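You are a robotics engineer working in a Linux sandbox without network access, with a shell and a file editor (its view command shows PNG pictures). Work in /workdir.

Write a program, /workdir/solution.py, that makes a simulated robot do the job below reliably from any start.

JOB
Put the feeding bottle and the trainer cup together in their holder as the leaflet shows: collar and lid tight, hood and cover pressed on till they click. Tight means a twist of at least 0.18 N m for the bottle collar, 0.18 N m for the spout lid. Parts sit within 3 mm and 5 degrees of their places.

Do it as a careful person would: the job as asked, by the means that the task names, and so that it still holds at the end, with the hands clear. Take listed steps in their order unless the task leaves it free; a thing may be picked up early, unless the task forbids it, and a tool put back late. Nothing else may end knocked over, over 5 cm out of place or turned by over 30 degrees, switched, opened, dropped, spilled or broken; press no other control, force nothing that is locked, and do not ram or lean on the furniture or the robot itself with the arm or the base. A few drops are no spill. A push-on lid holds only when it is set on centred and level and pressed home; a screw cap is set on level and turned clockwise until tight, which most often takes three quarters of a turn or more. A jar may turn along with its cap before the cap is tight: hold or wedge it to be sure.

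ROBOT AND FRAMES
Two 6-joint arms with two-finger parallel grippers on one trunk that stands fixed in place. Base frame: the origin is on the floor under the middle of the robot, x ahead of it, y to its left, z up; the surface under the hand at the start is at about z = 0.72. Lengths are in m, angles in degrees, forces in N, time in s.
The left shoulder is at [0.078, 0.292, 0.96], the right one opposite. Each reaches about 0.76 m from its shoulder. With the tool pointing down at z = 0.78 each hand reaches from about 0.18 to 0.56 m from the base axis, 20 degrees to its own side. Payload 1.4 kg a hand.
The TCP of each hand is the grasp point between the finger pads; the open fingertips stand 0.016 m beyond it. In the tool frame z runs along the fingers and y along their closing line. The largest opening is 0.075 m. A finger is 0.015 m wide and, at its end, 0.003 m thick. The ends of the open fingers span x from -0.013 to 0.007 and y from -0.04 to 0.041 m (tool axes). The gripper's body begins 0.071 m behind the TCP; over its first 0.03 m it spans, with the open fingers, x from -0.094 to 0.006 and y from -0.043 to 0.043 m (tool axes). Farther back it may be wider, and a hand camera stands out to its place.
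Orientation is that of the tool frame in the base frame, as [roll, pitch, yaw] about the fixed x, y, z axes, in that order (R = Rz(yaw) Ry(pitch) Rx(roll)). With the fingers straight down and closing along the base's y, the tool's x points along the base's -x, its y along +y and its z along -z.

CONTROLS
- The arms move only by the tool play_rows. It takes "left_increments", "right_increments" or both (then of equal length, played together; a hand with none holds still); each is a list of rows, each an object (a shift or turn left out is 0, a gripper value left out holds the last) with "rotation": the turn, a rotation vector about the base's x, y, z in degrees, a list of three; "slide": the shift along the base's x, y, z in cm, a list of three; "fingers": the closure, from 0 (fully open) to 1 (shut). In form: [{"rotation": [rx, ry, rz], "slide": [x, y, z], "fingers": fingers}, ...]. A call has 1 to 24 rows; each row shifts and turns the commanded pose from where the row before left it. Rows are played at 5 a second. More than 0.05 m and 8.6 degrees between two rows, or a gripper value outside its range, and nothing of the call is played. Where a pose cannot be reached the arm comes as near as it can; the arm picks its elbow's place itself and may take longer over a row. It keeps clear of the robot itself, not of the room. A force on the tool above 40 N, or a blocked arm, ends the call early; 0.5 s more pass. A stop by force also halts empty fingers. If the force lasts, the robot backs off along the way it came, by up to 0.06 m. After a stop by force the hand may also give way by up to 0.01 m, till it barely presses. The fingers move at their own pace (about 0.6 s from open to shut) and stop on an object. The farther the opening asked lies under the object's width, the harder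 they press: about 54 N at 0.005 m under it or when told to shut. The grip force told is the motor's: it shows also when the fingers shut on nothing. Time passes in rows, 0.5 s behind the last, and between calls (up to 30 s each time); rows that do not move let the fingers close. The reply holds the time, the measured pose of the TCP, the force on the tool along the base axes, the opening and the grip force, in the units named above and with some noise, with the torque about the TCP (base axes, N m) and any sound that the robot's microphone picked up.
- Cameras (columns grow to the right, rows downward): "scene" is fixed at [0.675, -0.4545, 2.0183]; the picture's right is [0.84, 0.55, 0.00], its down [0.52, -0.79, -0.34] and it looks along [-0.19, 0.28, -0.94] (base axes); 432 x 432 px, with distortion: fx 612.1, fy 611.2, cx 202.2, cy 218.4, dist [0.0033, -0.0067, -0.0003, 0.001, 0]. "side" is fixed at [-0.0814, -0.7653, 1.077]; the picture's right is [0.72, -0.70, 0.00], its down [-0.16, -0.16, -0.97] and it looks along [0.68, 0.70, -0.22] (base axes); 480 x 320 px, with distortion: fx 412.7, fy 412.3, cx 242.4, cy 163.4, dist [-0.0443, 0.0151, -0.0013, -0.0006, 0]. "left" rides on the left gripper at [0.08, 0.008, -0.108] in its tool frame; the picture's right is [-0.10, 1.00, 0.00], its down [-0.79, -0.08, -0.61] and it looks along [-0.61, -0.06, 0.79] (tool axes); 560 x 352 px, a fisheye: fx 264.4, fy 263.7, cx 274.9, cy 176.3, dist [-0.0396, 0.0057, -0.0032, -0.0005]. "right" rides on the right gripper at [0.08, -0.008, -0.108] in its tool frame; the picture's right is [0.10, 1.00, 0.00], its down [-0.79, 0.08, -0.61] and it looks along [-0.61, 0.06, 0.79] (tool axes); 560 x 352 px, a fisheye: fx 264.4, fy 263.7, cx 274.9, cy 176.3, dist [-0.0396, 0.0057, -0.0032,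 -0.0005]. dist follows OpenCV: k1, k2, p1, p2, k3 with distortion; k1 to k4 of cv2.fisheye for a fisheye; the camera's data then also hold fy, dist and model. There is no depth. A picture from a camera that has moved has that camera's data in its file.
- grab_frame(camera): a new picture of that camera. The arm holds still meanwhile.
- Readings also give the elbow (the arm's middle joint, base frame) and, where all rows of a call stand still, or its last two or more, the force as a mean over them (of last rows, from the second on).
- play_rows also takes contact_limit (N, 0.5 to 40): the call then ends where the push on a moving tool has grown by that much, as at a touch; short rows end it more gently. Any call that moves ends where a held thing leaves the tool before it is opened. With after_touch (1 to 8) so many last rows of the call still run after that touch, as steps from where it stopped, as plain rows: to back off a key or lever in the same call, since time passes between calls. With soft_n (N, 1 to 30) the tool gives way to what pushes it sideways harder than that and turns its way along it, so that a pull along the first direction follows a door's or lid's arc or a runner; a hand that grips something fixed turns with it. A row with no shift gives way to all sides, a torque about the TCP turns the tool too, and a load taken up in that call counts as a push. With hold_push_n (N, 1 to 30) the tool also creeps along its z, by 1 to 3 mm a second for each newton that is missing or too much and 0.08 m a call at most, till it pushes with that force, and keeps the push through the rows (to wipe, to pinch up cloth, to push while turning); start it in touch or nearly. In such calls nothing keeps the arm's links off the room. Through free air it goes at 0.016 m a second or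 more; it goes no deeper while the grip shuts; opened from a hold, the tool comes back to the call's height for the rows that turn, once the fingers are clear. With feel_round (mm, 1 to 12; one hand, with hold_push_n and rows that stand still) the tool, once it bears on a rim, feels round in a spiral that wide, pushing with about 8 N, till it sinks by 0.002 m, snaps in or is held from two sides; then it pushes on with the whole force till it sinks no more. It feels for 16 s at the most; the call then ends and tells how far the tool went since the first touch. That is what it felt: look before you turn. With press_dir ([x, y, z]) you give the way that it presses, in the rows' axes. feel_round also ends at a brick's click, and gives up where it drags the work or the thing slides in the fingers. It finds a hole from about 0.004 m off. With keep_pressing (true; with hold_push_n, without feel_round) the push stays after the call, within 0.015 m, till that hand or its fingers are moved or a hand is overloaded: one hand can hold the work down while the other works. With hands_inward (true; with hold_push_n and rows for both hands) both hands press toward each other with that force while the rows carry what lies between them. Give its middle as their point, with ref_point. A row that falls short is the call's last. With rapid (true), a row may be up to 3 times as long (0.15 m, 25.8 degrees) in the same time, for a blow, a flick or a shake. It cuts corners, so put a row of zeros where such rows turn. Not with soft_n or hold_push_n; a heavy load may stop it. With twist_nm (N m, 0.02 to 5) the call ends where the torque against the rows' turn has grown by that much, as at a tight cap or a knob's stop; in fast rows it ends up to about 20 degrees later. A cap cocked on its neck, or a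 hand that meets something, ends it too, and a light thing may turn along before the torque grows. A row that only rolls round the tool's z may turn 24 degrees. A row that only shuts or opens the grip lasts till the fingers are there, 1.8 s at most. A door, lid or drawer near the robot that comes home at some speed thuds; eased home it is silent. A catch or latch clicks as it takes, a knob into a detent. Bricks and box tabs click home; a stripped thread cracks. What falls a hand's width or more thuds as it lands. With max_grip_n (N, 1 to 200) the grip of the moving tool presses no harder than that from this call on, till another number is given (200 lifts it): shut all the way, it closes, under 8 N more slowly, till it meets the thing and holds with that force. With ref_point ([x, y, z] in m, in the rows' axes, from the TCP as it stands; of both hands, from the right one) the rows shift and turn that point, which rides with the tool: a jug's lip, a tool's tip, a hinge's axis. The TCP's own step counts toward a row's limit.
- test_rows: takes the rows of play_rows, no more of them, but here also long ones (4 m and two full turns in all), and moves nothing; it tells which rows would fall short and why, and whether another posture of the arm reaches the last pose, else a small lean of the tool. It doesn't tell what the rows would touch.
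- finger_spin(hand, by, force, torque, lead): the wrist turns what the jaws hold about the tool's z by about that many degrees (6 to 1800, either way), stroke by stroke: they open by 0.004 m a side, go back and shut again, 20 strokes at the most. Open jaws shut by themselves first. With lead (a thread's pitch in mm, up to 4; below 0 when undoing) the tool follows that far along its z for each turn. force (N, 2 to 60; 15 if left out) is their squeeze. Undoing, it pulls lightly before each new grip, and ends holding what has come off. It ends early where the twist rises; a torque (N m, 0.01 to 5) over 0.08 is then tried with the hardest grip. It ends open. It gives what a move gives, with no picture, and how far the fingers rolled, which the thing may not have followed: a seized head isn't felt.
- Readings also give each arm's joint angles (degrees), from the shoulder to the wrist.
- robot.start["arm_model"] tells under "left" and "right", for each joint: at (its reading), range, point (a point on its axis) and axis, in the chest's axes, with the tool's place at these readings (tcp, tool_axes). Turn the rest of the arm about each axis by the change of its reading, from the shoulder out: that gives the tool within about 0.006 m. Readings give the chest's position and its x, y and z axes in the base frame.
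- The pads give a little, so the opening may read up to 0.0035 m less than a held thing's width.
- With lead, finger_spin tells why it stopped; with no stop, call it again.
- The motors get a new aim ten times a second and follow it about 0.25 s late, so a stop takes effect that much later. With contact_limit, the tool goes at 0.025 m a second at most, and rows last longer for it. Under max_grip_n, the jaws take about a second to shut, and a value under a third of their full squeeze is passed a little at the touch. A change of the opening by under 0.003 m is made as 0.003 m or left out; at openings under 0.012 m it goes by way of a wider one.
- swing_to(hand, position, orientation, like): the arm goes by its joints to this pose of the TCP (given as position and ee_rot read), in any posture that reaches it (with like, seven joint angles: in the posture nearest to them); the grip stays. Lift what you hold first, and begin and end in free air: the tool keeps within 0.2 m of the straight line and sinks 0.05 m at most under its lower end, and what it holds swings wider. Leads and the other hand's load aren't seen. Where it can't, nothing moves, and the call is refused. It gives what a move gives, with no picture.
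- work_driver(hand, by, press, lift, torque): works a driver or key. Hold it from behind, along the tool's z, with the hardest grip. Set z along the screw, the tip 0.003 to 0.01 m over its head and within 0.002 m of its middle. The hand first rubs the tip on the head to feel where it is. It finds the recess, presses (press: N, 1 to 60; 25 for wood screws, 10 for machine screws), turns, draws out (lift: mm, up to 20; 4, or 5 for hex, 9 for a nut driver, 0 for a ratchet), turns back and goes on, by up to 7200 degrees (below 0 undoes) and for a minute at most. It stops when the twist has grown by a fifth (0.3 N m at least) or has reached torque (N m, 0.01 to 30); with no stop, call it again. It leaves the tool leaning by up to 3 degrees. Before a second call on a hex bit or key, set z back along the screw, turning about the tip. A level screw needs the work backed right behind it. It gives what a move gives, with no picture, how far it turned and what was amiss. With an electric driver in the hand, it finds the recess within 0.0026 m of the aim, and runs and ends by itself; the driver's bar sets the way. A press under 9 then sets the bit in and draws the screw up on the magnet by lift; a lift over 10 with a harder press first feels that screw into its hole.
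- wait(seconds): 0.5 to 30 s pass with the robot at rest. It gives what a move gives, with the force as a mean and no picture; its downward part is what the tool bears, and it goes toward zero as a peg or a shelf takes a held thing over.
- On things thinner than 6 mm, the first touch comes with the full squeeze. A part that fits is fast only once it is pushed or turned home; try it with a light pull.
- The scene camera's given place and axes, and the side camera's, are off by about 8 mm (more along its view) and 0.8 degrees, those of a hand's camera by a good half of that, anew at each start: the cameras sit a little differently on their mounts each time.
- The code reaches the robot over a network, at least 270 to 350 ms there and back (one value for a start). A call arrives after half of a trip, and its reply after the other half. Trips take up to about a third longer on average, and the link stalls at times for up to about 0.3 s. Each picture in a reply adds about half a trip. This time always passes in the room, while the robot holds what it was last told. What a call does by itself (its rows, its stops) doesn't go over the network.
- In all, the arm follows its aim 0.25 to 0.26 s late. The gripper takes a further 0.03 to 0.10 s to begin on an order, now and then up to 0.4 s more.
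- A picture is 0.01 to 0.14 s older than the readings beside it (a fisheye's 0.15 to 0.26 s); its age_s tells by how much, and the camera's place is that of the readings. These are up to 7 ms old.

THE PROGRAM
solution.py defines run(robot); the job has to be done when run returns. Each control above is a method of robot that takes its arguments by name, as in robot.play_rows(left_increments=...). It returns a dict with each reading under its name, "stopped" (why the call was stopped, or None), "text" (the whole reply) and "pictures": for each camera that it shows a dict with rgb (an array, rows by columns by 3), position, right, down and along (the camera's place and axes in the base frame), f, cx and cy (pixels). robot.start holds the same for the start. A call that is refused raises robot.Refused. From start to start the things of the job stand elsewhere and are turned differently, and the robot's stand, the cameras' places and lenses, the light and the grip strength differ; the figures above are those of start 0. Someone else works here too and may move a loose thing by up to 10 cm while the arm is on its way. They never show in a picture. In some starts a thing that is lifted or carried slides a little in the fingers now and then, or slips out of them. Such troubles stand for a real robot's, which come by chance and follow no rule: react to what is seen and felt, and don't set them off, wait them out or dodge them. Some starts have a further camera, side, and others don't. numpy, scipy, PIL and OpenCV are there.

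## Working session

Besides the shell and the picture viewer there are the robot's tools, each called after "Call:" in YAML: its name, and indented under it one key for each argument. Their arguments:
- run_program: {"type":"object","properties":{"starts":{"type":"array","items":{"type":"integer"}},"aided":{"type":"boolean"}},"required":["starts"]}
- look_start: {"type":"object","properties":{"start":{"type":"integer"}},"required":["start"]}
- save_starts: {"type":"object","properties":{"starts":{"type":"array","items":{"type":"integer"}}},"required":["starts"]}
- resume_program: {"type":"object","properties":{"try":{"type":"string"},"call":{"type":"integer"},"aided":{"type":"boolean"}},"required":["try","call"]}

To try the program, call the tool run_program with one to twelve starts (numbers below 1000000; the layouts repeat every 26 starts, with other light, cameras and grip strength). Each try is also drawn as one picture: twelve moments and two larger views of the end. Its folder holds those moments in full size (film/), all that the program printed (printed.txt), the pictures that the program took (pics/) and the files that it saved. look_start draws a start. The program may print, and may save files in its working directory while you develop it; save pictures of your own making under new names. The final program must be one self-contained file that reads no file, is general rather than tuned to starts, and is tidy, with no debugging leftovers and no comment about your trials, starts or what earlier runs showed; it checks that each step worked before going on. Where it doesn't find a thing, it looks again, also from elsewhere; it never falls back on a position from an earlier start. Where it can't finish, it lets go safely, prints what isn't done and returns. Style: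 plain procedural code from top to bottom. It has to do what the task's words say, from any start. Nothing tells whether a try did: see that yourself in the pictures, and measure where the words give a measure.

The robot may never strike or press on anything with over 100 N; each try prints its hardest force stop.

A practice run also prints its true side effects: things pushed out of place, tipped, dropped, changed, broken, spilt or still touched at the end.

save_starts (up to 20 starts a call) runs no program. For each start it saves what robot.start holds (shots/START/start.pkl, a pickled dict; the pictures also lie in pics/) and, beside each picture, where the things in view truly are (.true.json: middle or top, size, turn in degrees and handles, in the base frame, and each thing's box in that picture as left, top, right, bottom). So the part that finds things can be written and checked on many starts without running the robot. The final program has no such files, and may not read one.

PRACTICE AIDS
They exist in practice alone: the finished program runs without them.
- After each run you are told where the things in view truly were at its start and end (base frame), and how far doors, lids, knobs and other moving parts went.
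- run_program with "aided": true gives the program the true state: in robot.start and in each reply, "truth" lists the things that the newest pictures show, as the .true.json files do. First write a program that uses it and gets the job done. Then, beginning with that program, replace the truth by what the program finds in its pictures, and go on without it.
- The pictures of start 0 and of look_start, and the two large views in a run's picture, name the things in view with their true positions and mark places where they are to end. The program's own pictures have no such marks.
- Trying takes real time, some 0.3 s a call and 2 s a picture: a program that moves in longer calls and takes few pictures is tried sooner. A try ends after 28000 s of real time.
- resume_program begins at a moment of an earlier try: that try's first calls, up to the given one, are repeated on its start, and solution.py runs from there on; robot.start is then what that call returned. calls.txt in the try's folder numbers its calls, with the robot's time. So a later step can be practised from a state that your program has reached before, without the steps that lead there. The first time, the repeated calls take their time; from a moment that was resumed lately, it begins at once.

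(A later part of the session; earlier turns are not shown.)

View /workdir/tmp/scenes0.png

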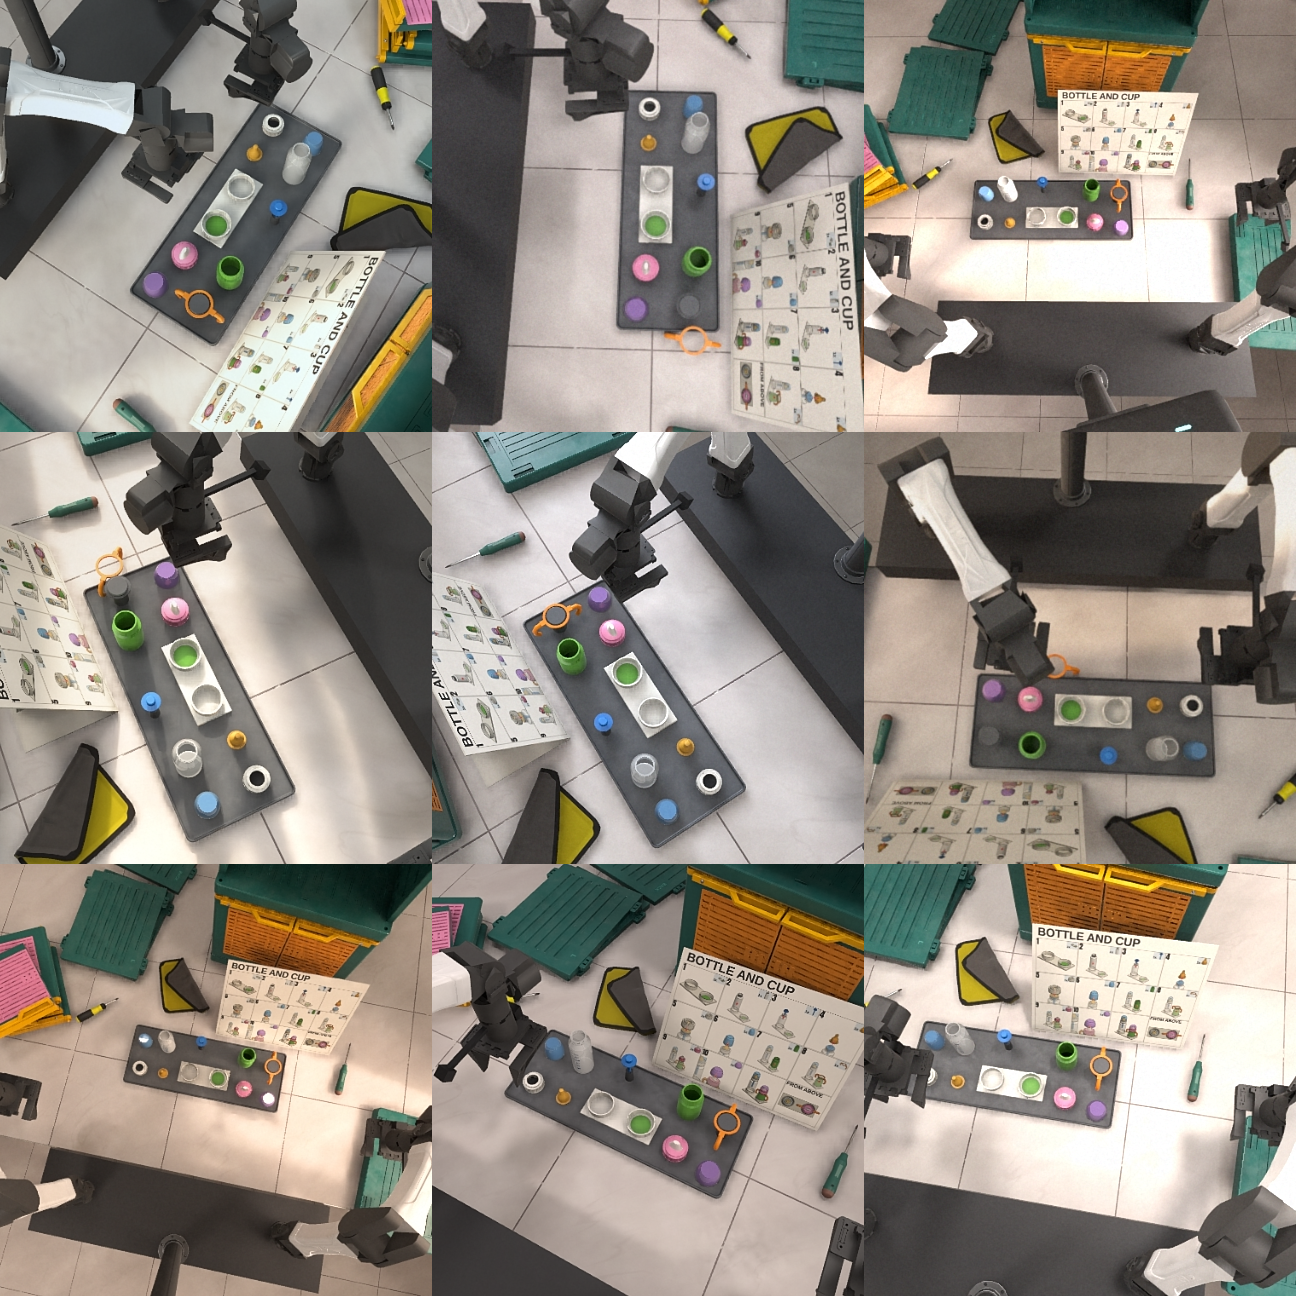

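```bash
cd /workdir; python3 -c "
import json,glob,pickle
import numpy as np
names=['feeding bottle','vent tube','bottle teat','bottle collar','bottle hood','trainer cup','handle ring','spout lid','spout cover','twin holder','drying tray','leaflet']
for s in range(40):
    th={}
    for c in ['scene','left','right','side']:
        try:
            for t in json.load(open(f'shots/{s}/pics/000_{c}.true.json'))['things']: th[t['name']]=t
        except Exception as e: pass
    h=np.array(th['feeding bottle']['centre'])-[.082,.148,0]
    st=pickle.load(open(f'shots/{s}/start.pkl','rb'))
    r=th['handle ring']
    print(s,np.round(h[:2],3),th.get('twin holder',{}).get('yaw'),th['feeding bottle'].get('yaw'),'ring',r.get('yaw'),r.get('tilt'),r.get('foot_top_z'), [n for n in th if n not in names], th.get('leaflet',{}).get('centre'), st['left_position'],st['right_position'],list(st['pictures']))
    print('   ',[(n.split()[-1],np.round((np.array(th[n]['centre'])-h)[:2]*1000).astype(int).tolist()) for n in names[:10] if n in th])
"; cat shots/2/pics/000_scene.true.json

```

```text
0 [ 0.452 -0.03 ] -90.0 -90.0 ring 0.0 0 [0.733, 0.785] ['screwdriver'] [0.72, -0.25, 0.853] [0.3634, 0.1516, 0.9408] [0.3126, -0.1124, 0.941] ['scene', 'right', 'left', 'side']
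    [('bottle', [82, 148]), ('tube', [102, 30]), ('teat', [-20, 145]), ('collar', [-20, 228]), ('hood', [82, 232]), ('cup', [86, -135]), ('ring', [70, -228]), ('lid', [-20, -148]), ('cover', [-38, -235]), ('holder', [0, 0])]
1 [0.452 0.02 ] -90.0 -90.0 ring -9.0 0 [0.718, 0.77] ['screwdriver', 'cabinet top panel'] None [0.3021, 0.1406, 1.0114] [0.336, -0.5122, 0.9416] ['scene', 'right', 'left', 'side']
    [('bottle', [82, 148]), ('tube', [102, 30]), ('teat', [-20, 145]), ('collar', [-20, 228]), ('hood', [82, 232]), ('cup', [86, -135]), ('ring', [80, -297]), ('lid', [-20, -148]), ('cover', [-38, -235]), ('holder', [0, 0])]
2 [0.452 0.12 ] None -90.0 ring 0.0 0 [0.733, 0.785] ['screwdriver', 'right pink door pivot pin', 'cabinet top panel'] None [0.2156, 0.5117, 0.9749] [0.3738, -0.4456, 0.9417] ['scene', 'right', 'left', 'side']
    [('bottle', [82, 148]), ('tube', [102, 30]), ('teat', [-20, 145]), ('collar', [-20, 228]), ('hood', [82, 232]), ('cup', [86, -135]), ('ring', [70, -228]), ('lid', [-20, -148]), ('cover', [-38, -235])]
3 [ 0.452 -0.03 ] -90.0 -90.0 ring -132.0 3 [0.717, 0.775] ['right pink door pivot pin', 'screwdriver', 'loose right pink cabinet door'] [0.714, -0.242, 0.853] [0.2708, 0.449, 0.9749] [0.3452, -0.1891, 0.9404] ['scene', 'right', 'left', 'side']
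    [('bottle', [82, 148]), ('tube', [102, 30]), ('teat', [-20, 145]), ('collar', [-20, 228]), ('hood', [82, 232]), ('cup', [86, -135]), ('ring', [68, -286]), ('lid', [-20, -148]), ('cover', [-38, -235]), ('holder', [0, 0])]
4 [ 0.452 -0.03 ] -90.0 -90.0 ring 0.0 0 [0.733, 0.785] ['left teal door pivot pin', 'loose right pink cabinet door', 'screwdriver'] [0.72, -0.236, 0.853] [0.2688, 0.4531, 0.9921] [0.3483, -0.1841, 0.941] ['scene', 'right', 'left', 'side']
    [('bottle', [82, 148]), ('tube', [102, 30]), ('teat', [-20, 145]), ('collar', [-20, 228]), ('hood', [82, 232]), ('cup', [86, -135]), ('ring', [70, -228]), ('lid', [-20, -148]), ('cover', [-38, -235]), ('holder', [0, 0])]
5 [0.452 0.07 ] -90.0 -90.0 ring 84.0 0 [0.718, 0.77] ['screwdriver', 'left teal door pivot pin'] [0.713, -0.16, 0.853] [0.3478, 0.2907, 0.9743] [0.3236, -0.0883, 0.9415] ['scene', 'right', 'left', 'side']
    [('bottle', [82, 148]), ('tube', [102, 30]), ('teat', [-20, 145]), ('collar', [-20, 228]), ('hood', [82, 232]), ('cup', [86, -135]), ('ring', [-96, -94]), ('lid', [-20, -148]), ('cover', [-38, -235]), ('holder', [0, 0])]
6 [0.502 0.02 ] None -90.0 ring 0.0 0 [0.733, 0.785] ['screwdriver', 'cabinet top panel', 'left teal door pivot pin'] None [0.2529, 0.4744, 1.0019] [0.3392, -0.5081, 0.9414] ['scene', 'right', 'left', 'side']
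    [('bottle', [82, 148]), ('tube', [102, 30]), ('teat', [-20, 145]), ('collar', [-20, 228]), ('hood', [82, 232]), ('cup', [86, -135]), ('ring', [70, -228]), ('lid', [-20, -148]), ('cover', [-38, -235])]
7 [0.502 0.02 ] -90.0 -90.0 ring 0.0 0 [0.733, 0.785] ['screwdriver', 'cabinet top panel'] None [0.3914, 0.2165, 0.9409] [0.2744, -0.4524, 1.0106] ['scene', 'right', 'left', 'side']
    [('bottle', [82, 148]), ('tube', [102, 30]), ('teat', [-20, 145]), ('collar', [-20, 228]), ('hood', [82, 232]), ('cup', [86, -135]), ('ring', [70, -228]), ('lid', [-20, -148]), ('cover', [-38, -235]), ('holder', [0, 0])]
8 [0.452 0.07 ] -90.0 -90.0 ring 0.0 0 [0.733, 0.785] ['screwdriver', 'cabinet top panel'] None [0.3183, 0.2355, 0.9661] [0.3619, -0.4779, 0.9418] ['scene', 'right', 'left', 'side']
    [('bottle', [82, 148]), ('tube', [102, 30]), ('teat', [-20, 145]), ('collar', [-20, 228]), ('hood', [82, 232]), ('cup', [86, -135]), ('ring', [70, -228]), ('lid', [-20, -148]), ('cover', [-38, -235]), ('holder', [0, 0])]
9 [ 0.452 -0.08 ] -90.0 -90.0 ring 0.0 0 [0.733, 0.785] ['screwdriver'] [0.71, -0.317, 0.853] [0.3157, 0.1119, 0.9419] [0.3334, -0.2138, 0.975] ['scene', 'right', 'left', 'side']
    [('bottle', [82, 148]), ('tube', [102, 30]), ('teat', [-20, 145]), ('collar', [-20, 228]), ('hood', [82, 232]), ('cup', [86, -135]), ('ring', [70, -228]), ('lid', [-20, -148]), ('cover', [-38, -235]), ('holder', [0, 0])]
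10 [ 0.452 -0.03 ] None -90.0 ring 0.0 0 [0.733, 0.785] ['right pink door pivot pin', 'right pink door handle screw', 'screwdriver', 'cabinet top panel', 'loose right pink cabinet door'] None [0.2665, 0.453, 0.9615] [0.3198, -0.5357, 0.9418] ['scene', 'right', 'left', 'side']
    [('bottle', [82, 148]), ('tube', [102, 30]), ('teat', [-20, 145]), ('collar', [-20, 228]), ('hood', [82, 232]), ('cup', [86, -135]), ('ring', [70, -228]), ('lid', [-20, -148]), ('cover', [-38, -235])]
11 [0.452 0.02 ] -90.0 -90.0 ring 0.0 0 [0.733, 0.785] ['screwdriver'] [0.717, -0.189, 0.853] [0.3015, 0.1432, 1.0083] [0.368, -0.1407, 0.9412] ['scene', 'right', 'left', 'side']
    [('bottle', [82, 148]), ('tube', [102, 30]), ('teat', [-20, 145]), ('collar', [-20, 228]), ('hood', [82, 232]), ('cup', [86, -135]), ('ring', [70, -228]), ('lid', [-20, -148]), ('cover', [-38, -235]), ('holder', [0, 0])]
12 [0.502 0.02 ] -90.0 -90.0 ring 0.0 0 [0.733, 0.785] ['screwdriver'] [0.77, -0.208, 0.853] [0.2842, 0.1782, 1.019] [0.3683, -0.1421, 0.9407] ['scene', 'right', 'left', 'side']
    [('bottle', [82, 148]), ('tube', [102, 30]), ('teat', [-20, 145]), ('collar', [-20, 228]), ('hood', [82, 232]), ('cup', [86, -135]), ('ring', [70, -228]), ('lid', [-20, -148]), ('cover', [-38, -235]), ('holder', [0, 0])]
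13 [0.452 0.07 ] -90.0 -90.0 ring 0.0 0 [0.733, 0.785] ['screwdriver', 'cabinet top panel', 'microfibre cloth'] None [0.399, 0.3013, 0.9412] [0.3617, -0.4786, 0.9404] ['scene', 'right', 'left', 'side']
    [('bottle', [82, 148]), ('tube', [102, 30]), ('teat', [-20, 145]), ('collar', [-20, 228]), ('hood', [82, 232]), ('cup', [86, -135]), ('ring', [70, -228]), ('lid', [-20, -148]), ('cover', [-38, -235]), ('holder', [0, 0])]
14 [0.452 0.07 ] -90.0 -90.0 ring 43.0 3 [0.717, 0.775] ['right pink door pivot pin', 'screwdriver', 'loose right pink cabinet door', 'loose left teal cabinet door'] [0.716, -0.161, 0.853] [0.2927, 0.5622, 0.9419] [0.3251, -0.0684, 0.9409] ['scene', 'right', 'left', 'side']
    [('bottle', [82, 148]), ('tube', [102, 30]), ('teat', [-20, 145]), ('collar', [-20, 228]), ('hood', [82, 232]), ('cup', [86, -135]), ('ring', [71, -289]), ('lid', [-20, -148]), ('cover', [-38, -235]), ('holder', [0, 0])]
15 [ 0.452 -0.03 ] None -90.0 ring 0.0 0 [0.733, 0.785] ['right pink door pivot pin', 'screwdriver', 'loose right pink cabinet door'] None [0.2697, 0.4557, 0.9684] [0.2582, -0.4726, 0.9979] ['scene', 'right', 'left', 'side']
    [('bottle', [82, 148]), ('tube', [102, 30]), ('teat', [-20, 145]), ('collar', [-20, 228]), ('hood', [82, 232]), ('cup', [86, -135]), ('ring', [70, -228]), ('lid', [-20, -148]), ('cover', [-38, -235])]
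16 [0.452 0.02 ] None -90.0 ring 126.0 3 [0.717, 0.775] ['right pink door pivot pin', 'screwdriver', 'loose right pink cabinet door', 'cabinet top panel', 'loose left teal cabinet door', 'loose right teal cabinet door'] None [0.3203, 0.5377, 0.9375] [0.3353, -0.512, 0.9408] ['scene', 'right', 'left', 'side']
    [('bottle', [82, 148]), ('tube', [102, 30]), ('teat', [-20, 145]), ('collar', [-20, 228]), ('hood', [82, 232]), ('cup', [86, -135]), ('ring', [69, -292]), ('lid', [-20, -148]), ('cover', [-38, -235])]
17 [ 0.452 -0.03 ] None -90.0 ring 0.0 0 [0.733, 0.785] ['screwdriver', 'loose right pink cabinet door'] None [0.2682, 0.4513, 1.0134] [0.2577, -0.4712, 0.9637] ['scene', 'right', 'left', 'side']
    [('bottle', [82, 148]), ('tube', [102, 30]), ('teat', [-20, 145]), ('collar', [-20, 228]), ('hood', [82, 232]), ('cup', [86, -135]), ('ring', [70, -228]), ('lid', [-20, -148]), ('cover', [-38, -235])]
18 [ 0.452 -0.03 ] -90.0 -90.0 ring 0.0 0 [0.733, 0.785] ['screwdriver'] None [0.3674, 0.1406, 0.9414] [0.257, -0.4724, 0.9856] ['scene', 'right', 'left', 'side']
    [('bottle', [82, 148]), ('tube', [102, 30]), ('teat', [-20, 145]), ('collar', [-20, 228]), ('hood', [82, 232]), ('cup', [86, -135]), ('ring', [70, -228]), ('lid', [-20, -148]), ('cover', [-38, -235]), ('holder', [0, 0])]
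19 [0.452 0.12 ] -90.0 -90.0 ring 0.0 0 [0.733, 0.785] ['screwdriver', 'cabinet top panel'] None [0.2979, 0.2581, 0.9403] [0.2989, -0.4062, 0.982] ['scene', 'right', 'left', 'side']
    [('bottle', [82, 148]), ('tube', [102, 30]), ('teat', [-20, 145]), ('collar', [-20, 228]), ('hood', [82, 232]), ('cup', [86, -135]), ('ring', [70, -228]), ('lid', [-20, -148]), ('cover', [-38, -235]), ('holder', [0, 0])]
20 [0.452 0.02 ] -90.0 -90.0 ring 0.0 0 [0.733, 0.785] ['screwdriver', 'cabinet top panel'] None [0.3533, 0.1794, 0.9659] [0.2704, -0.4489, 0.9856] ['scene', 'right', 'left', 'side']
    [('bottle', [82, 148]), ('tube', [102, 30]), ('teat', [-20, 145]), ('collar', [-20, 228]), ('hood', [82, 232]), ('cup', [86, -135]), ('ring', [70, -228]), ('lid', [-20, -148]), ('cover', [-38, -235]), ('holder', [0, 0])]
21 [ 0.452 -0.03 ] None -90.0 ring 0.0 0 [0.733, 0.785] ['right pink door pivot pin', 'screwdriver', 'cabinet top panel', 'loose right pink cabinet door'] None [0.2693, 0.4552, 0.9658] [0.3179, -0.5341, 0.9442] ['scene', 'right', 'left', 'side']
    [('bottle', [82, 148]), ('tube', [102, 30]), ('teat', [-20, 145]), ('collar', [-20, 228]), ('hood', [82, 232]), ('cup', [86, -135]), ('ring', [70, -228]), ('lid', [-20, -148]), ('cover', [-38, -235])]
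22 [0.452 0.12 ] -90.0 -90.0 ring 0.0 0 [0.733, 0.785] ['screwdriver', 'cabinet top panel', 'microfibre cloth'] None [0.3895, 0.2837, 0.9404] [0.298, -0.405, 0.9591] ['scene', 'right', 'left', 'side']
    [('bottle', [82, 148]), ('tube', [102, 30]), ('teat', [-20, 145]), ('collar', [-20, 228]), ('hood', [82, 232]), ('cup', [86, -135]), ('ring', [70, -228]), ('lid', [-20, -148]), ('cover', [-38, -235]), ('holder', [0, 0])]
23 [0.452 0.02 ] None -90.0 ring 0.0 0 [0.733, 0.785] ['right pink door pivot pin', 'screwdriver', 'loose right pink cabinet door'] None [0.2538, 0.477, 0.9976] [0.2729, -0.4495, 1.0077] ['scene', 'right', 'left', 'side']
    [('bottle', [82, 148]), ('tube', [102, 30]), ('teat', [-20, 145]), ('collar', [-20, 228]), ('hood', [82, 232]), ('cup', [86, -135]), ('ring', [70, -228]), ('lid', [-20, -148]), ('cover', [-38, -235])]
24 [0.452 0.12 ] -90.0 -90.0 ring 0.0 0 [0.733, 0.785] ['screwdriver', 'cabinet top panel'] None [0.3198, 0.2897, 1.0005] [0.3765, -0.4462, 0.938] ['scene', 'right', 'left', 'side']
    [('bottle', [82, 148]), ('tube', [102, 30]), ('teat', [-20, 145]), ('collar', [-20, 228]), ('hood', [82, 232]), ('cup', [86, -135]), ('ring', [70, -228]), ('lid', [-20, -148]), ('cover', [-38, -235]), ('holder', [0, 0])]
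25 [0.452 0.02 ] -90.0 -90.0 ring 0.0 0 [0.733, 0.785] ['screwdriver', 'cabinet top panel'] None [0.2913, 0.1625, 1.0118] [0.3414, -0.5063, 0.942] ['scene', 'right', 'left', 'side']
    [('bottle', [82, 148]), ('tube', [102, 30]), ('teat', [-20, 145]), ('collar', [-20, 228]), ('hood', [82, 232]), ('cup', [86, -135]), ('ring', [70, -228]), ('lid', [-20, -148]), ('cover', [-38, -235]), ('holder', [0, 0])]
26 [ 0.452 -0.03 ] -90.0 -90.0 ring 0.0 0 [0.733, 0.785] ['screwdriver'] [0.72, -0.25, 0.853] [0.3068, 0.1348, 0.9988] [0.382, -0.2284, 0.9404] ['scene', 'right', 'left', 'side']
    [('bottle', [82, 148]), ('tube', [102, 30]), ('teat', [-20, 145]), ('collar', [-20, 228]), ('hood', [82, 232]), ('cup', [86, -135]), ('ring', [70, -228]), ('lid', [-20, -148]), ('cover', [-38, -235]), ('holder', [0, 0])]
27 [0.452 0.02 ] -90.0 -90.0 ring -9.0 0 [0.718, 0.77] ['screwdriver'] [0.713, -0.212, 0.853] [0.3493, 0.1796, 0.9413] [0.3537, -0.1758, 0.941] ['scene', 'right', 'left', 'side']
    [('bottle', [82, 148]), ('tube', [102, 30]), ('teat', [-20, 145]), ('collar', [-20, 228]), ('hood', [82, 232]), ('cup', [86, -135]), ('ring', [80, -297]), ('lid', [-20, -148]), ('cover', [-38, -235]), ('holder', [0, 0])]
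28 [0.452 0.12 ] -90.0 -90.0 ring 0.0 0 [0.733, 0.785] ['screwdriver', 'cabinet top panel', 'microfibre cloth'] None [0.3708, 0.2781, 0.9405] [0.3757, -0.4469, 0.9415] ['scene', 'right', 'left', 'side']
    [('bottle', [82, 148]), ('tube', [102, 30]), ('teat', [-20, 145]), ('collar', [-20, 228]), ('hood', [82, 232]), ('cup', [86, -135]), ('ring', [70, -228]), ('lid', [-20, -148]), ('cover', [-38, -235]), ('holder', [0, 0])]
29 [ 0.452 -0.03 ] -90.0 -90.0 ring -132.0 3 [0.717, 0.775] ['screwdriver'] [0.714, -0.242, 0.853] [0.319, 0.0995, 0.9727] [0.3447, -0.1944, 0.9739] ['scene', 'right', 'left', 'side']
    [('bottle', [82, 148]), ('tube', [102, 30]), ('teat', [-20, 145]), ('collar', [-20, 228]), ('hood', [82, 232]), ('cup', [86, -135]), ('ring', [68, -286]), ('lid', [-20, -148]), ('cover', [-38, -235]), ('holder', [0, 0])]
30 [ 0.452 -0.03 ] -90.0 -90.0 ring 0.0 0 [0.733, 0.785] ['right pink door pivot pin', 'loose right pink cabinet door', 'screwdriver'] [0.72, -0.236, 0.853] [0.2682, 0.454, 0.9693] [0.3436, -0.1926, 0.9405] ['scene', 'right', 'left', 'side']
    [('bottle', [82, 148]), ('tube', [102, 30]), ('teat', [-20, 145]), ('collar', [-20, 228]), ('hood', [82, 232]), ('cup', [86, -135]), ('ring', [70, -228]), ('lid', [-20, -148]), ('cover', [-38, -235]), ('holder', [0, 0])]
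31 [0.452 0.07 ] -90.0 -90.0 ring 84.0 0 [0.718, 0.77] [] None [0.3236, 0.2236, 0.9767] [0.2714, -0.0426, 0.9416] ['scene', 'right', 'left', 'side']
    [('bottle', [82, 148]), ('tube', [102, 30]), ('teat', [-20, 145]), ('collar', [-20, 228]), ('hood', [82, 232]), ('cup', [86, -135]), ('ring', [-96, -94]), ('lid', [-20, -148]), ('cover', [-38, -235]), ('holder', [0, 0])]
32 [0.502 0.02 ] None -90.0 ring 0.0 0 [0.733, 0.785] ['screwdriver', 'cabinet top panel'] None [0.2532, 0.4743, 0.984] [0.2717, -0.4506, 0.9983] ['scene', 'right', 'left', 'side']
    [('bottle', [82, 148]), ('tube', [102, 30]), ('teat', [-20, 145]), ('collar', [-20, 228]), ('hood', [82, 232]), ('cup', [86, -135]), ('ring', [70, -228]), ('lid', [-20, -148]), ('cover', [-38, -235])]
33 [0.502 0.02 ] None -90.0 ring 0.0 0 [0.733, 0.785] ['right pink door handle screw', 'screwdriver', 'cabinet top panel', 'loose right pink cabinet door'] None [0.3174, 0.542, 0.9413] [0.3414, -0.5097, 0.9422] ['scene', 'right', 'left', 'side']
    [('bottle', [82, 148]), ('tube', [102, 30]), ('teat', [-20, 145]), ('collar', [-20, 228]), ('hood', [82, 232]), ('cup', [86, -135]), ('ring', [70, -228]), ('lid', [-20, -148]), ('cover', [-38, -235])]
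34 [0.452 0.07 ] -90.0 -90.0 ring 0.0 0 [0.733, 0.785] ['screwdriver', 'cabinet top panel'] None [0.3282, 0.2222, 0.9405] [0.3618, -0.4776, 0.9418] ['scene', 'right', 'left', 'side']
    [('bottle', [82, 148]), ('tube', [102, 30]), ('teat', [-20, 145]), ('collar', [-20, 228]), ('hood', [82, 232]), ('cup', [86, -135]), ('ring', [70, -228]), ('lid', [-20, -148]), ('cover', [-38, -235]), ('holder', [0, 0])]
35 [ 0.452 -0.08 ] -90.0 -90.0 ring 0.0 0 [0.733, 0.785] ['loose right pink cabinet door', 'screwdriver'] [0.71, -0.317, 0.853] [0.2846, 0.4328, 1.0041] [0.3299, -0.2193, 0.9692] ['scene', 'right', 'left', 'side']
    [('bottle', [82, 148]), ('tube', [102, 30]), ('teat', [-20, 145]), ('collar', [-20, 228]), ('hood', [82, 232]), ('cup', [86, -135]), ('ring', [70, -228]), ('lid', [-20, -148]), ('cover', [-38, -235]), ('holder', [0, 0])]
36 [ 0.452 -0.03 ] -90.0 -90.0 ring 0.0 0 [0.733, 0.785] ['right pink door pivot pin', 'loose right pink cabinet door', 'screwdriver', 'loose left teal cabinet door', 'loose right teal cabinet door'] None [0.336, 0.5125, 0.9417] [0.3124, -0.1188, 0.9718] ['scene', 'right', 'left', 'side']
    [('bottle', [82, 148]), ('tube', [102, 30]), ('teat', [-20, 145]), ('collar', [-20, 228]), ('hood', [82, 232]), ('cup', [86, -135]), ('ring', [70, -228]), ('lid', [-20, -148]), ('cover', [-38, -235]), ('holder', [0, 0])]
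37 [0.452 0.02 ] -90.0 -90.0 ring 0.0 0 [0.733, 0.785] ['screwdriver', 'cabinet top panel'] None [0.3389, 0.2053, 0.9407] [0.3402, -0.5067, 0.9422] ['scene', 'right', 'left', 'side']
    [('bottle', [82, 148]), ('tube', [102, 30]), ('teat', [-20, 145]), ('collar', [-20, 228]), ('hood', [82, 232]), ('cup', [86, -135]), ('ring', [70, -228]), ('lid', [-20, -148]), ('cover', [-38, -235]), ('holder', [0, 0])]
38 [0.502 0.02 ] -90.0 -90.0 ring 0.0 0 [0.733, 0.785] ['screwdriver'] [0.77, -0.208, 0.853] [0.2549, 0.4765, 0.9852] [0.3611, -0.16, 0.9409] ['scene', 'right', 'left', 'side']
    [('bottle', [82, 148]), ('tube', [102, 30]), ('teat', [-20, 145]), ('collar', [-20, 228]), ('hood', [82, 232]), ('cup', [86, -135]), ('ring', [70, -228]), ('lid', [-20, -148]), ('cover', [-38, -235]), ('holder', [0, 0])]
39 [0.452 0.07 ] -90.0 -90.0 ring 0.0 0 [0.733, 0.785] ['right pink door pivot pin', 'left teal door pivot pin', 'screwdriver', 'loose right pink cabinet door'] [0.705, -0.151, 0.853] [0.2872, 0.5666, 0.9418] [0.3284, -0.0644, 0.9408] ['scene', 'right', 'left', 'side']
    [('bottle', [82, 148]), ('tube', [102, 30]), ('teat', [-20, 145]), ('collar', [-20, 228]), ('hood', [82, 232]), ('cup', [86, -135]), ('ring', [70, -228]), ('lid', [-20, -148]), ('cover', [-38, -235]), ('holder', [0, 0])]
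{"time_s": 0.0, "things": [{"name": "feeding bottle", "centre": [0.534, 0.268, 0.789], "size": [0.052, 0.052, 0.128], "yaw": -90.0, "tilt": 0, "foot_top_z": [0.725, 0.853], "box": [133, 176, 154, 202]}, {"name": "vent tube", "centre": [0.554, 0.15, 0.77], "size": [0.036, 0.036, 0.091], "yaw": -90.0, "tilt": 0, "foot_top_z": [0.725, 0.816], "box": [172, 177, 183, 188]}, {"name": "bottle teat", "centre": [0.432, 0.265, 0.746], "size": [0.036, 0.036, 0.042], "yaw": -90.0, "tilt": 0, "foot_top_z": [0.725, 0.767], "box": [141, 218, 151, 228]}, {"name": "trainer cup", "centre": [0.538, -0.015, 0.77], "size": [0.056, 0.056, 0.09], "yaw": -90.0, "tilt": 0, "foot_top_z": [0.725, 0.815], "box": [218, 178, 235, 201]}, {"name": "handle ring", "centre": [0.522, -0.108, 0.759], "size": [0.124, 0.057, 0.052], "yaw": 0.0, "tilt": 0, "foot_top_z": [0.733, 0.785], "box": [247, 178, 264, 212]}, {"name": "bottle collar", "centre": [0.432, 0.348, 0.737], "size": [0.049, 0.049, 0.024], "yaw": -90.0, "tilt": 0, "foot_top_z": [0.725, 0.749], "box": [114, 214, 129, 229]}, {"name": "bottle hood", "centre": [0.534, 0.352, 0.747], "size": [0.048, 0.048, 0.045], "yaw": -90.0, "tilt": 0, "foot_top_z": [0.725, 0.77], "box": [114, 186, 130, 201]}, {"name": "spout lid", "centre": [0.432, -0.028, 0.749], "size": [0.056, 0.056, 0.049], "yaw": -90.0, "tilt": 0, "foot_top_z": [0.725, 0.774], "box": [223, 213, 239, 231]}, {"name": "spout cover", "centre": [0.414, -0.115, 0.742], "size": [0.055, 0.055, 0.034], "yaw": -90.0, "tilt": 0, "foot_top_z": [0.725, 0.759], "box": [247, 219, 264, 236]}, {"name": "screwdriver", "centre": [0.58, -0.369, 0.731], "size": [0.026, 0.026, 0.198], "yaw": 84.0, "tilt": 91, "foot_top_z": [0.717, 0.746], "box": [322, 158, 329, 211]}, {"name": "right pink door pivot pin", "centre":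 [0.408, 0.799, 0.866], "moves": "slides", "axis": [0.73, 0.67, -0.16], "now": -0.0, "shut_open": [0.0, 0.008]}, {"name": "cabinet top panel", "centre": [0.234, -0.715, 0.74], "size": [0.475, 0.425, 0.04], "yaw": -94.0, "tilt": 0, "foot_top_z": [0.72, 0.76], "box": [365, 212, 435, 350]}]}
```

View /workdir/tmp/scenes9.png

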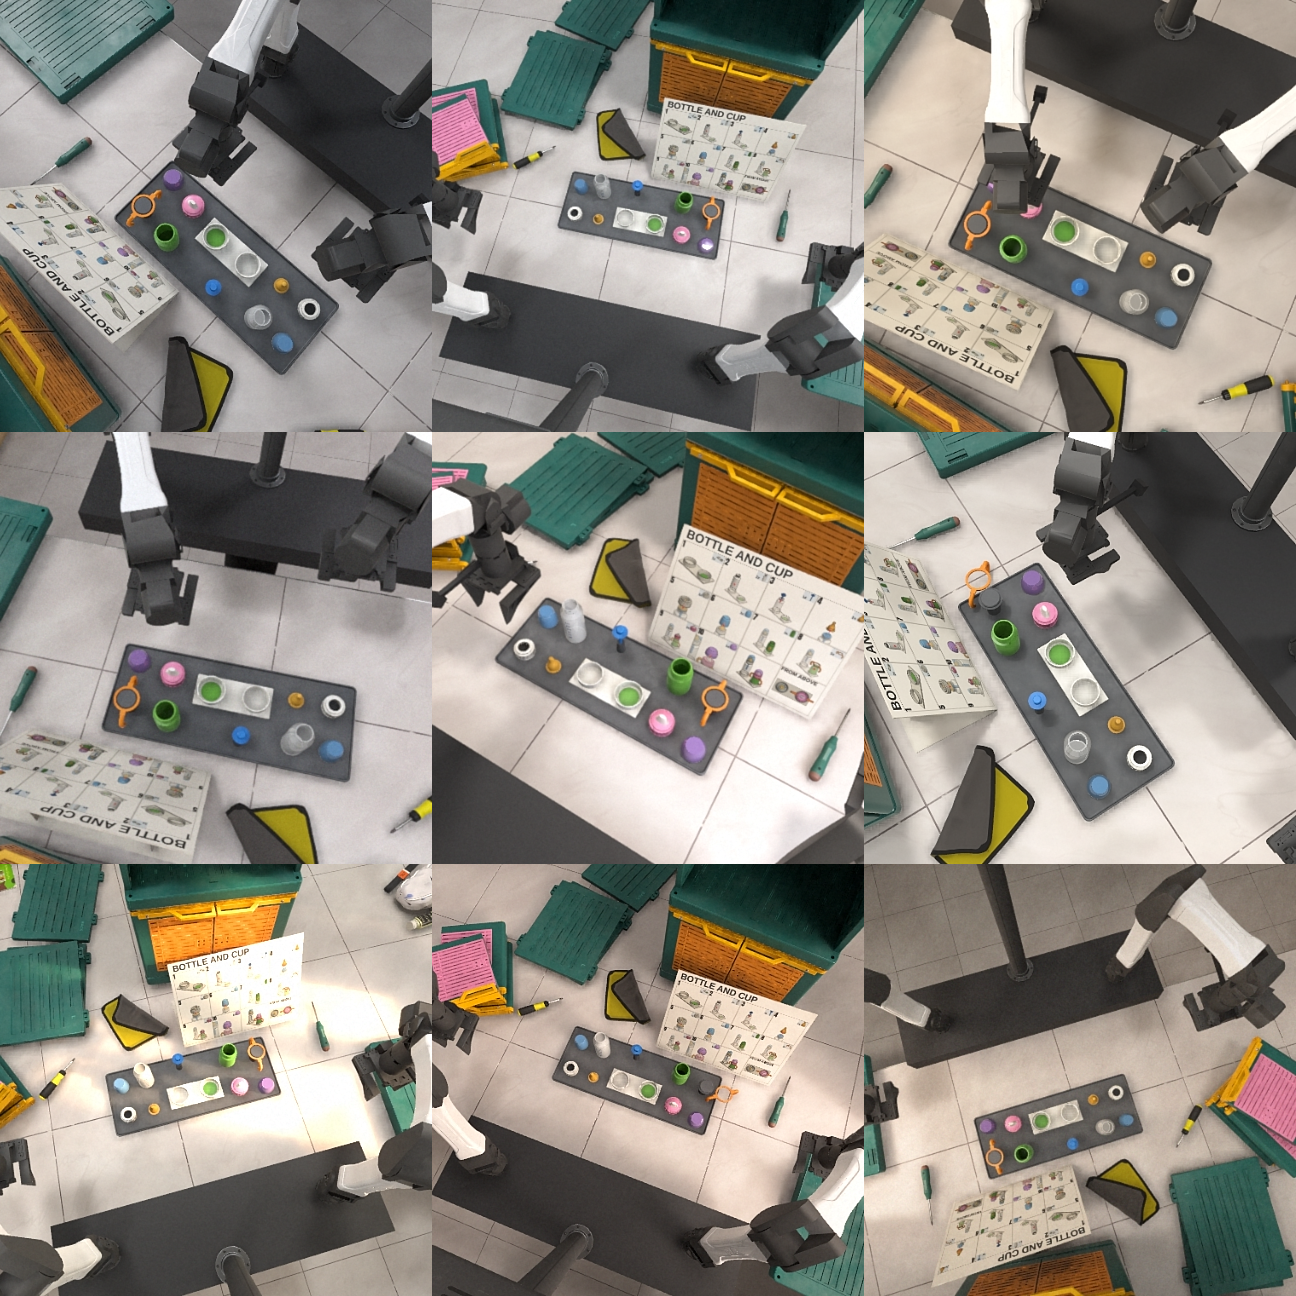

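View /workdir/tmp/scenes18.png

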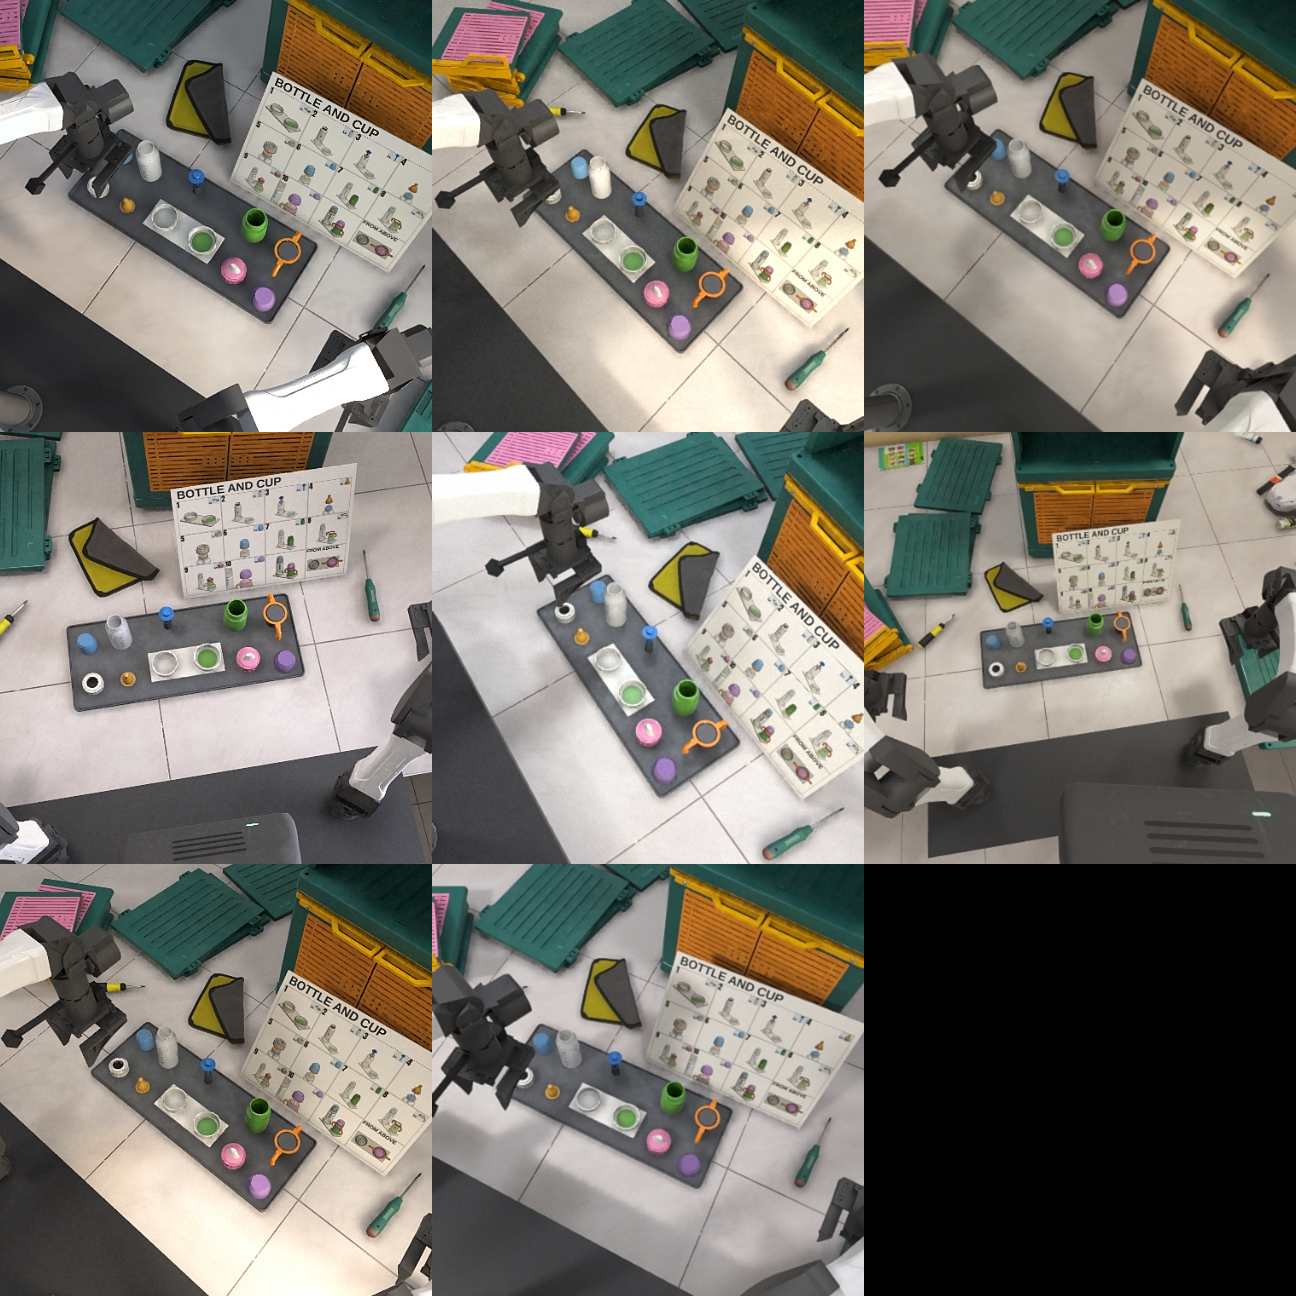

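```bash
cd /workdir; cat > base.py <<'EOF'
import numpy as np, cv2, pickle, time
from scipy.spatial.transform import Rotation as Rot

def pose(r, h):
    return np.array(r[h+'_position']), Rot.from_euler('xyz', r[h+'_ee_rot'], degrees=True).as_matrix()

DOWN = np.diag([-1., 1., -1.])
def Rz(a): return Rot.from_euler('z', a, degrees=True).as_matrix()
def Ry(a): return Rot.from_euler('y', a, degrees=True).as_matrix()
def Rx(a): return Rot.from_euler('x', a, degrees=True).as_matrix()

def rows_to(p0, R0, p1, R1, step=0.04, astep=8, fingers=None):
    rv = Rot.from_matrix(R1 @ R0.T).as_rotvec(degrees=True)
    n = max(1, int(np.ceil(max(np.linalg.norm(p1-p0)/step, np.linalg.norm(rv)/astep))))
    rows = [dict(slide=((p1-p0)*100/n).tolist(), rotation=(rv/n).tolist()) for _ in range(n)]
    if fingers is not None:
        for q in rows: q['fingers'] = fingers
    return rows
EOF
cat base.py > solution.py; cat >> solution.py <<'EOF'
def run(robot):
    r = robot.start
    print([m for m in dir(robot) if not m.startswith('_')])
    def go(h, p, R, **k):
        nonlocal r
        p0, R0 = pose(r, h)
        rows = rows_to(p0, R0, np.array(p), R, **k)
        for i in range(0, len(rows), 24):
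            r = robot.play_rows(**{h+'_increments': rows[i:i+24]})
        print(p, r['text'], list(r.get('pictures', {})), list(r))
    go('left', [0.3, 0.35, 0.97], DOWN)
    for p in [[0.55,-0.13,1.0],[0.55,-0.25,1.0],[0.55,-0.37,1.0],[0.52,-0.37,0.92],[0.52,-0.25,0.92],[0.52,-0.13,0.92]]:
        go('right', p, Ry(-30) @ DOWN, fingers=0)
        g = robot.grab_frame(camera='right')
        print(g['text'], list(g))
EOF
```

```text
(no output)
```

Call:
run_program:
  starts: [0]
  aided: true

```text
start 0: the program ran to its end; ended at 15 s after 13 calls; force stops 0; side effects: none; picture: runs/003_start0/film.png
truly, at the start (base frame, m): feeding bottle middle [0.534, 0.118, 0.789], turned -90.0 degrees; vent tube middle [0.554, 0.0, 0.77], turned -90.0 degrees; bottle teat middle [0.432, 0.115, 0.746], turned -90.0 degrees; trainer cup middle [0.538, -0.165, 0.77], turned -90.0 degrees; handle ring middle [0.522, -0.258, 0.759], turned 0.0 degrees; bottle collar middle [0.432, 0.198, 0.737], turned -90.0 degrees; bottle hood middle [0.534, 0.202, 0.747], turned -90.0 degrees; spout lid middle [0.432, -0.178, 0.749], turned -90.0 degrees; spout cover middle [0.414, -0.265, 0.742], turned -90.0 degrees; twin holder middle [0.452, -0.03, 0.736], turned -90.0 degrees; drying tray middle [0.482, -0.03, 0.752], turned -90.0 degrees; screwdriver middle [0.618, 0.401, 0.733], turned 42.0 degrees; leaflet middle [0.72, -0.25, 0.853], turned -89.0 degrees
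truly, at the end (base frame, m): feeding bottle middle [0.534, 0.118, 0.789], turned -90.0 degrees; vent tube middle [0.554, 0.0, 0.77], turned -90.0 degrees; bottle teat middle [0.432, 0.115, 0.746], turned -90.0 degrees; trainer cup middle [0.538, -0.165, 0.77], turned -90.0 degrees; handle ring middle [0.522, -0.258, 0.759], turned 0.0 degrees; bottle collar middle [0.432, 0.198, 0.737], turned -90.0 degrees; bottle hood middle [0.534, 0.202, 0.747], turned -90.0 degrees; spout lid middle [0.432, -0.178, 0.749], turned -90.0 degrees; spout cover middle [0.414, -0.265, 0.742], turned -90.0 degrees; drying tray middle [0.482, -0.03, 0.752], turned -90.0 degrees; twin holder middle [0.452, -0.03, 0.736], turned -90.0 degrees; leaflet middle [0.72, -0.25, 0.853], turned -89.0 degrees; left orange cabinet door middle [0.891, -0.084, 0.928], turned to 0.0 degrees (shut 0.0, open 150.0); screwdriver middle [0.618, 0.401, 0.733], turned 42.0 degrees; right orange cabinet door middle [0.865, -0.315, 0.928], turned to 0.0 degrees (shut 0.0, open 150.0); microfibre cloth middle [0.765, 0.12, 0.726], its own corners [[0.659, 0.159, 0.723], [0.681, 0.022, 0.732], [0.786, 0.189, 0.728], [0.846, 0.219, 0.724]], 62% lying open
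truly, parts that move: right teal door handle screw turns from 0 (shut) to 720 (open) degrees: 0 at the start, 0 to 0 on the way, 0 at the end; left orange cabinet door turns from 0 (shut) to 150 (open) degrees: 0 at the start, 0 to 0 on the way, 0 at the end; right orange cabinet door turns from 0 (shut) to 150 (open) degrees: 0 at the start, 0 to 0 on the way, 0 at the end; right orange door handle screw turns from 0 (shut) to 720 (open) degrees: 0 at the start, 0 to 0 on the way, 0 at the end
0.52, -0.25, 0.92] time_s: 11.8
left_position: [0.3044, 0.3497, 0.9678]
left_ee_rot: [180.0, -0.2, -179.7]
left_wrist_force: [2.0, -0.2, -0.2]
left_torque: [0.03, -0.02, 0.06]
left_opening: 0.075
left_grasp_force: 0.1
left_joint angles: [-9.8, 4.6, 0.0, 102.6, 72.9, 90.1, -9.4]
left_elbow: [0.1011, 0.3072, 1.2231]
right_position: [0.5159, -0.2543, 0.9209]
right_ee_rot: [-179.9, 30.3, -179.2]
right_wrist_force: [-2.4, -0.6, -1.1]
right_torque: [0.01, -0.04, 0.07]
right_opening: 0.075
right_grasp_force: 0.1
right_joint angles: [6.3, 24.2, 0.0, 91.1, 34.6, 92.9, 4.8]
right_elbow: [0.187, -0.2859, 1.2008]
right joints allow a turn about the tool's z of: [110.0, -120.0]
chest position: [-0.0, 0.0001, 0.96]
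chest axes: [[1.0, 0.0, 0.0], [0.0, 1.0, 0.0], [0.0, 0.0, 1.0]] [] ['stopped', 'text', 'time_s', 'left_position', 'left_ee_rot', 'left_wrist_force', 'left_torque', 'left_opening', 'left_grasp_force', 'left_joint angles', 'left_elbow', 'right_position', 'right_ee_rot', 'right_wrist_force', 'right_torque', 'right_opening', 'right_grasp_force', 'right_joint angles', 'right_elbow', "right joints allow a turn about the tool's z of", 'chest position', 'chest axes', 'truth', 'pictures']
taken ['stopped', 'text', 'taken', 'truth', 'pictures']
[0.52, -0.13, 0.92] time_s: 13.9
left_position: [0.3043, 0.3498, 0.9678]
left_ee_rot: [180.0, -0.2, -179.6]
left_wrist_force: [2.0, -0.8, 0.1]
left_torque: [0.02, 0.0, 0.03]
left_opening: 0.075
left_grasp_force: 0.1
left_joint angles: [-9.8, 4.6, 0.0, 102.6, 72.9, 90.1, -9.4]
left_elbow: [0.1011, 0.3072, 1.2231]
right_position: [0.521, -0.1296, 0.9267]
right_ee_rot: [179.3, 31.1, 179.8]
right_wrist_force: [-2.2, -1.0, -0.3]
right_torque: [0.01, 0.04, 0.07]
right_opening: 0.075
right_grasp_force: 0.1
right_joint angles: [22.2, 31.7, 0.0, 78.5, 40.4, 100.7, 19.4]
right_elbow: [0.2069, -0.24, 1.1849]
right joints allow a turn about the tool's z of: [100.0, -140.0]
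chest position: [-0.0, 0.0001, 0.96]
chest axes: [[1.0, 0.0, 0.0], [0.0, 1.0, 0.0], [0.0, 0.0, 1.0]] [] ['stopped', 'text', 'time_s', 'left_position', 'left_ee_rot', 'left_wrist_force', 'left_torque', 'left_opening', 'left_grasp_force', 'left_joint angles', 'left_elbow', 'right_position', 'right_ee_rot', 'right_wrist_force', 'right_torque', 'right_opening', 'right_grasp_force', 'right_joint angles', 'right_elbow', "right joints allow a turn about the tool's z of", 'chest position', 'chest axes', 'truth', 'pictures']
taken ['stopped', 'text', 'taken', 'truth', 'pictures']
```

```bash
cd /workdir; ls -R runs/003_start0 | head -60; head -c 1500 runs/003_start0/printed.txt; cat runs/003_start0/calls.txt | cut -c1-200; python3 -c "
from PIL import Image
import glob
fs=sorted(glob.glob('runs/003_start0/pics/*right.png'))[-6:]
print(fs)
W=Image.new('RGB',(560*3,352*2))
for i,f in enumerate(fs): W.paste(Image.open(f).rotate(180),((i%3)*560,(i//3)*352))
W.save('tmp/a.png')"
```

```text
runs/003_start0:
calls.txt
film
film.png
pics
printed.txt
solution.py

runs/003_start0/film:
00_0s.png
01_0s.png
02_6s.png
03_6s.png
04_6s.png
05_6s.png
06_12s.png
07_12s.png
08_12s.png
09_12s.png
10_15s.png
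11_15s.png

runs/003_start0/pics:
000_left.json
000_left.png
000_right.json
000_right.png
000_scene.json
000_scene.png
000_side.json
000_side.png
003_right.json
003_right.png
006_right.json
006_right.png
008_right.json
008_right.png
010_right.json
010_right.png
013_right.json
013_right.png
015_right.json
015_right.png
['Refused', 'start']
[0.3, 0.35, 0.97] time_s: 1.9
left_position: [0.3048, 0.3496, 0.9679]
left_ee_rot: [180.0, -0.1, -179.7]
left_wrist_force: [0.9, -1.8, -0.3]
left_torque: [0.04, -0.04, 0.01]
left_opening: 0.075
left_grasp_force: 0.1
left_joint angles: [-9.7, 4.7, 0.0, 102.5, 72.9, 90.1, -9.4]
left_elbow: [0.1011, 0.3072, 1.2231]
right_position: [0.3126, -0.1123, 0.941]
right_ee_rot: [179.5, -0.2, -179.6]
right_wrist_force: [-0.3, -0.2, -1.1]
right_torque: [0.01, -0.02, -0.02]
right_opening: 0.075
right_grasp_force: 0.1
right_joint angles: [32.1, 17.7, 0.0, 93.0, 69.2, 89.5, 31.7]
right_elbow: [0.1449, -0.247, 1.2119]
left joints allow a turn about the tool's z of: [110.0, -130.0]
chest position: [-0.0, 0.0001, 0.96]
chest axes: [[1.0, 0.0, 0.0], [0.0, 1.0, 0.0], [0.0, 0.0, 1.0]] [] ['stopped', 'text', 'time_s', 'left_position', 'left_ee_rot', 'left_wrist_force', 'left_torque', 'left_opening', 'left_grasp_force', 'left_joint angles', 'left_elbow', 'right_position', 'right_ee_rot', 'right_wrist_force', 'right_torque', 'right_opening', 'right_grasp_force', 'right_joint angles', 'right_elbow', "left joints allow a turn about the tool's z of", 'chest position', 'chest axes', 'truth', 'pictures']
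[0.55, -0.13, 1.0] time_s: 4.1
left_position: [0.3047, 0.3497, 0.9679]
left_ee_rot: [179.9, -0.1, -179.7]
left_wrist_force: [1.9, 0.2, 0.0]
left_torque: [0.01, -0.02, 0.07]
left_opening: 0.075
left_grasp_force: 0.0
left_joint angles: [-9.8, 4.7, 0.0, 102.5, 72.9, 90.1, -9.4]
left_elbow1 1.9 s play_rows
2 4.1 s play_rows
3 4.4 s grab_frame
4 6.2 s play_rows
5 6.5 s grab_frame
6 8.1 s play_rows
7 8.4 s grab_frame
8 10.0 s play_rows
9 10.3 s grab_frame
10 11.8 s play_rows
11 12.2 s grab_frame
12 13.9 s play_rows
13 14.3 s grab_frame
['runs/003_start0/pics/003_right.png', 'runs/003_start0/pics/006_right.png', 'runs/003_start0/pics/008_right.png', 'runs/003_start0/pics/010_right.png', 'runs/003_start0/pics/013_right.png', 'runs/003_start0/pics/015_right.png']
```

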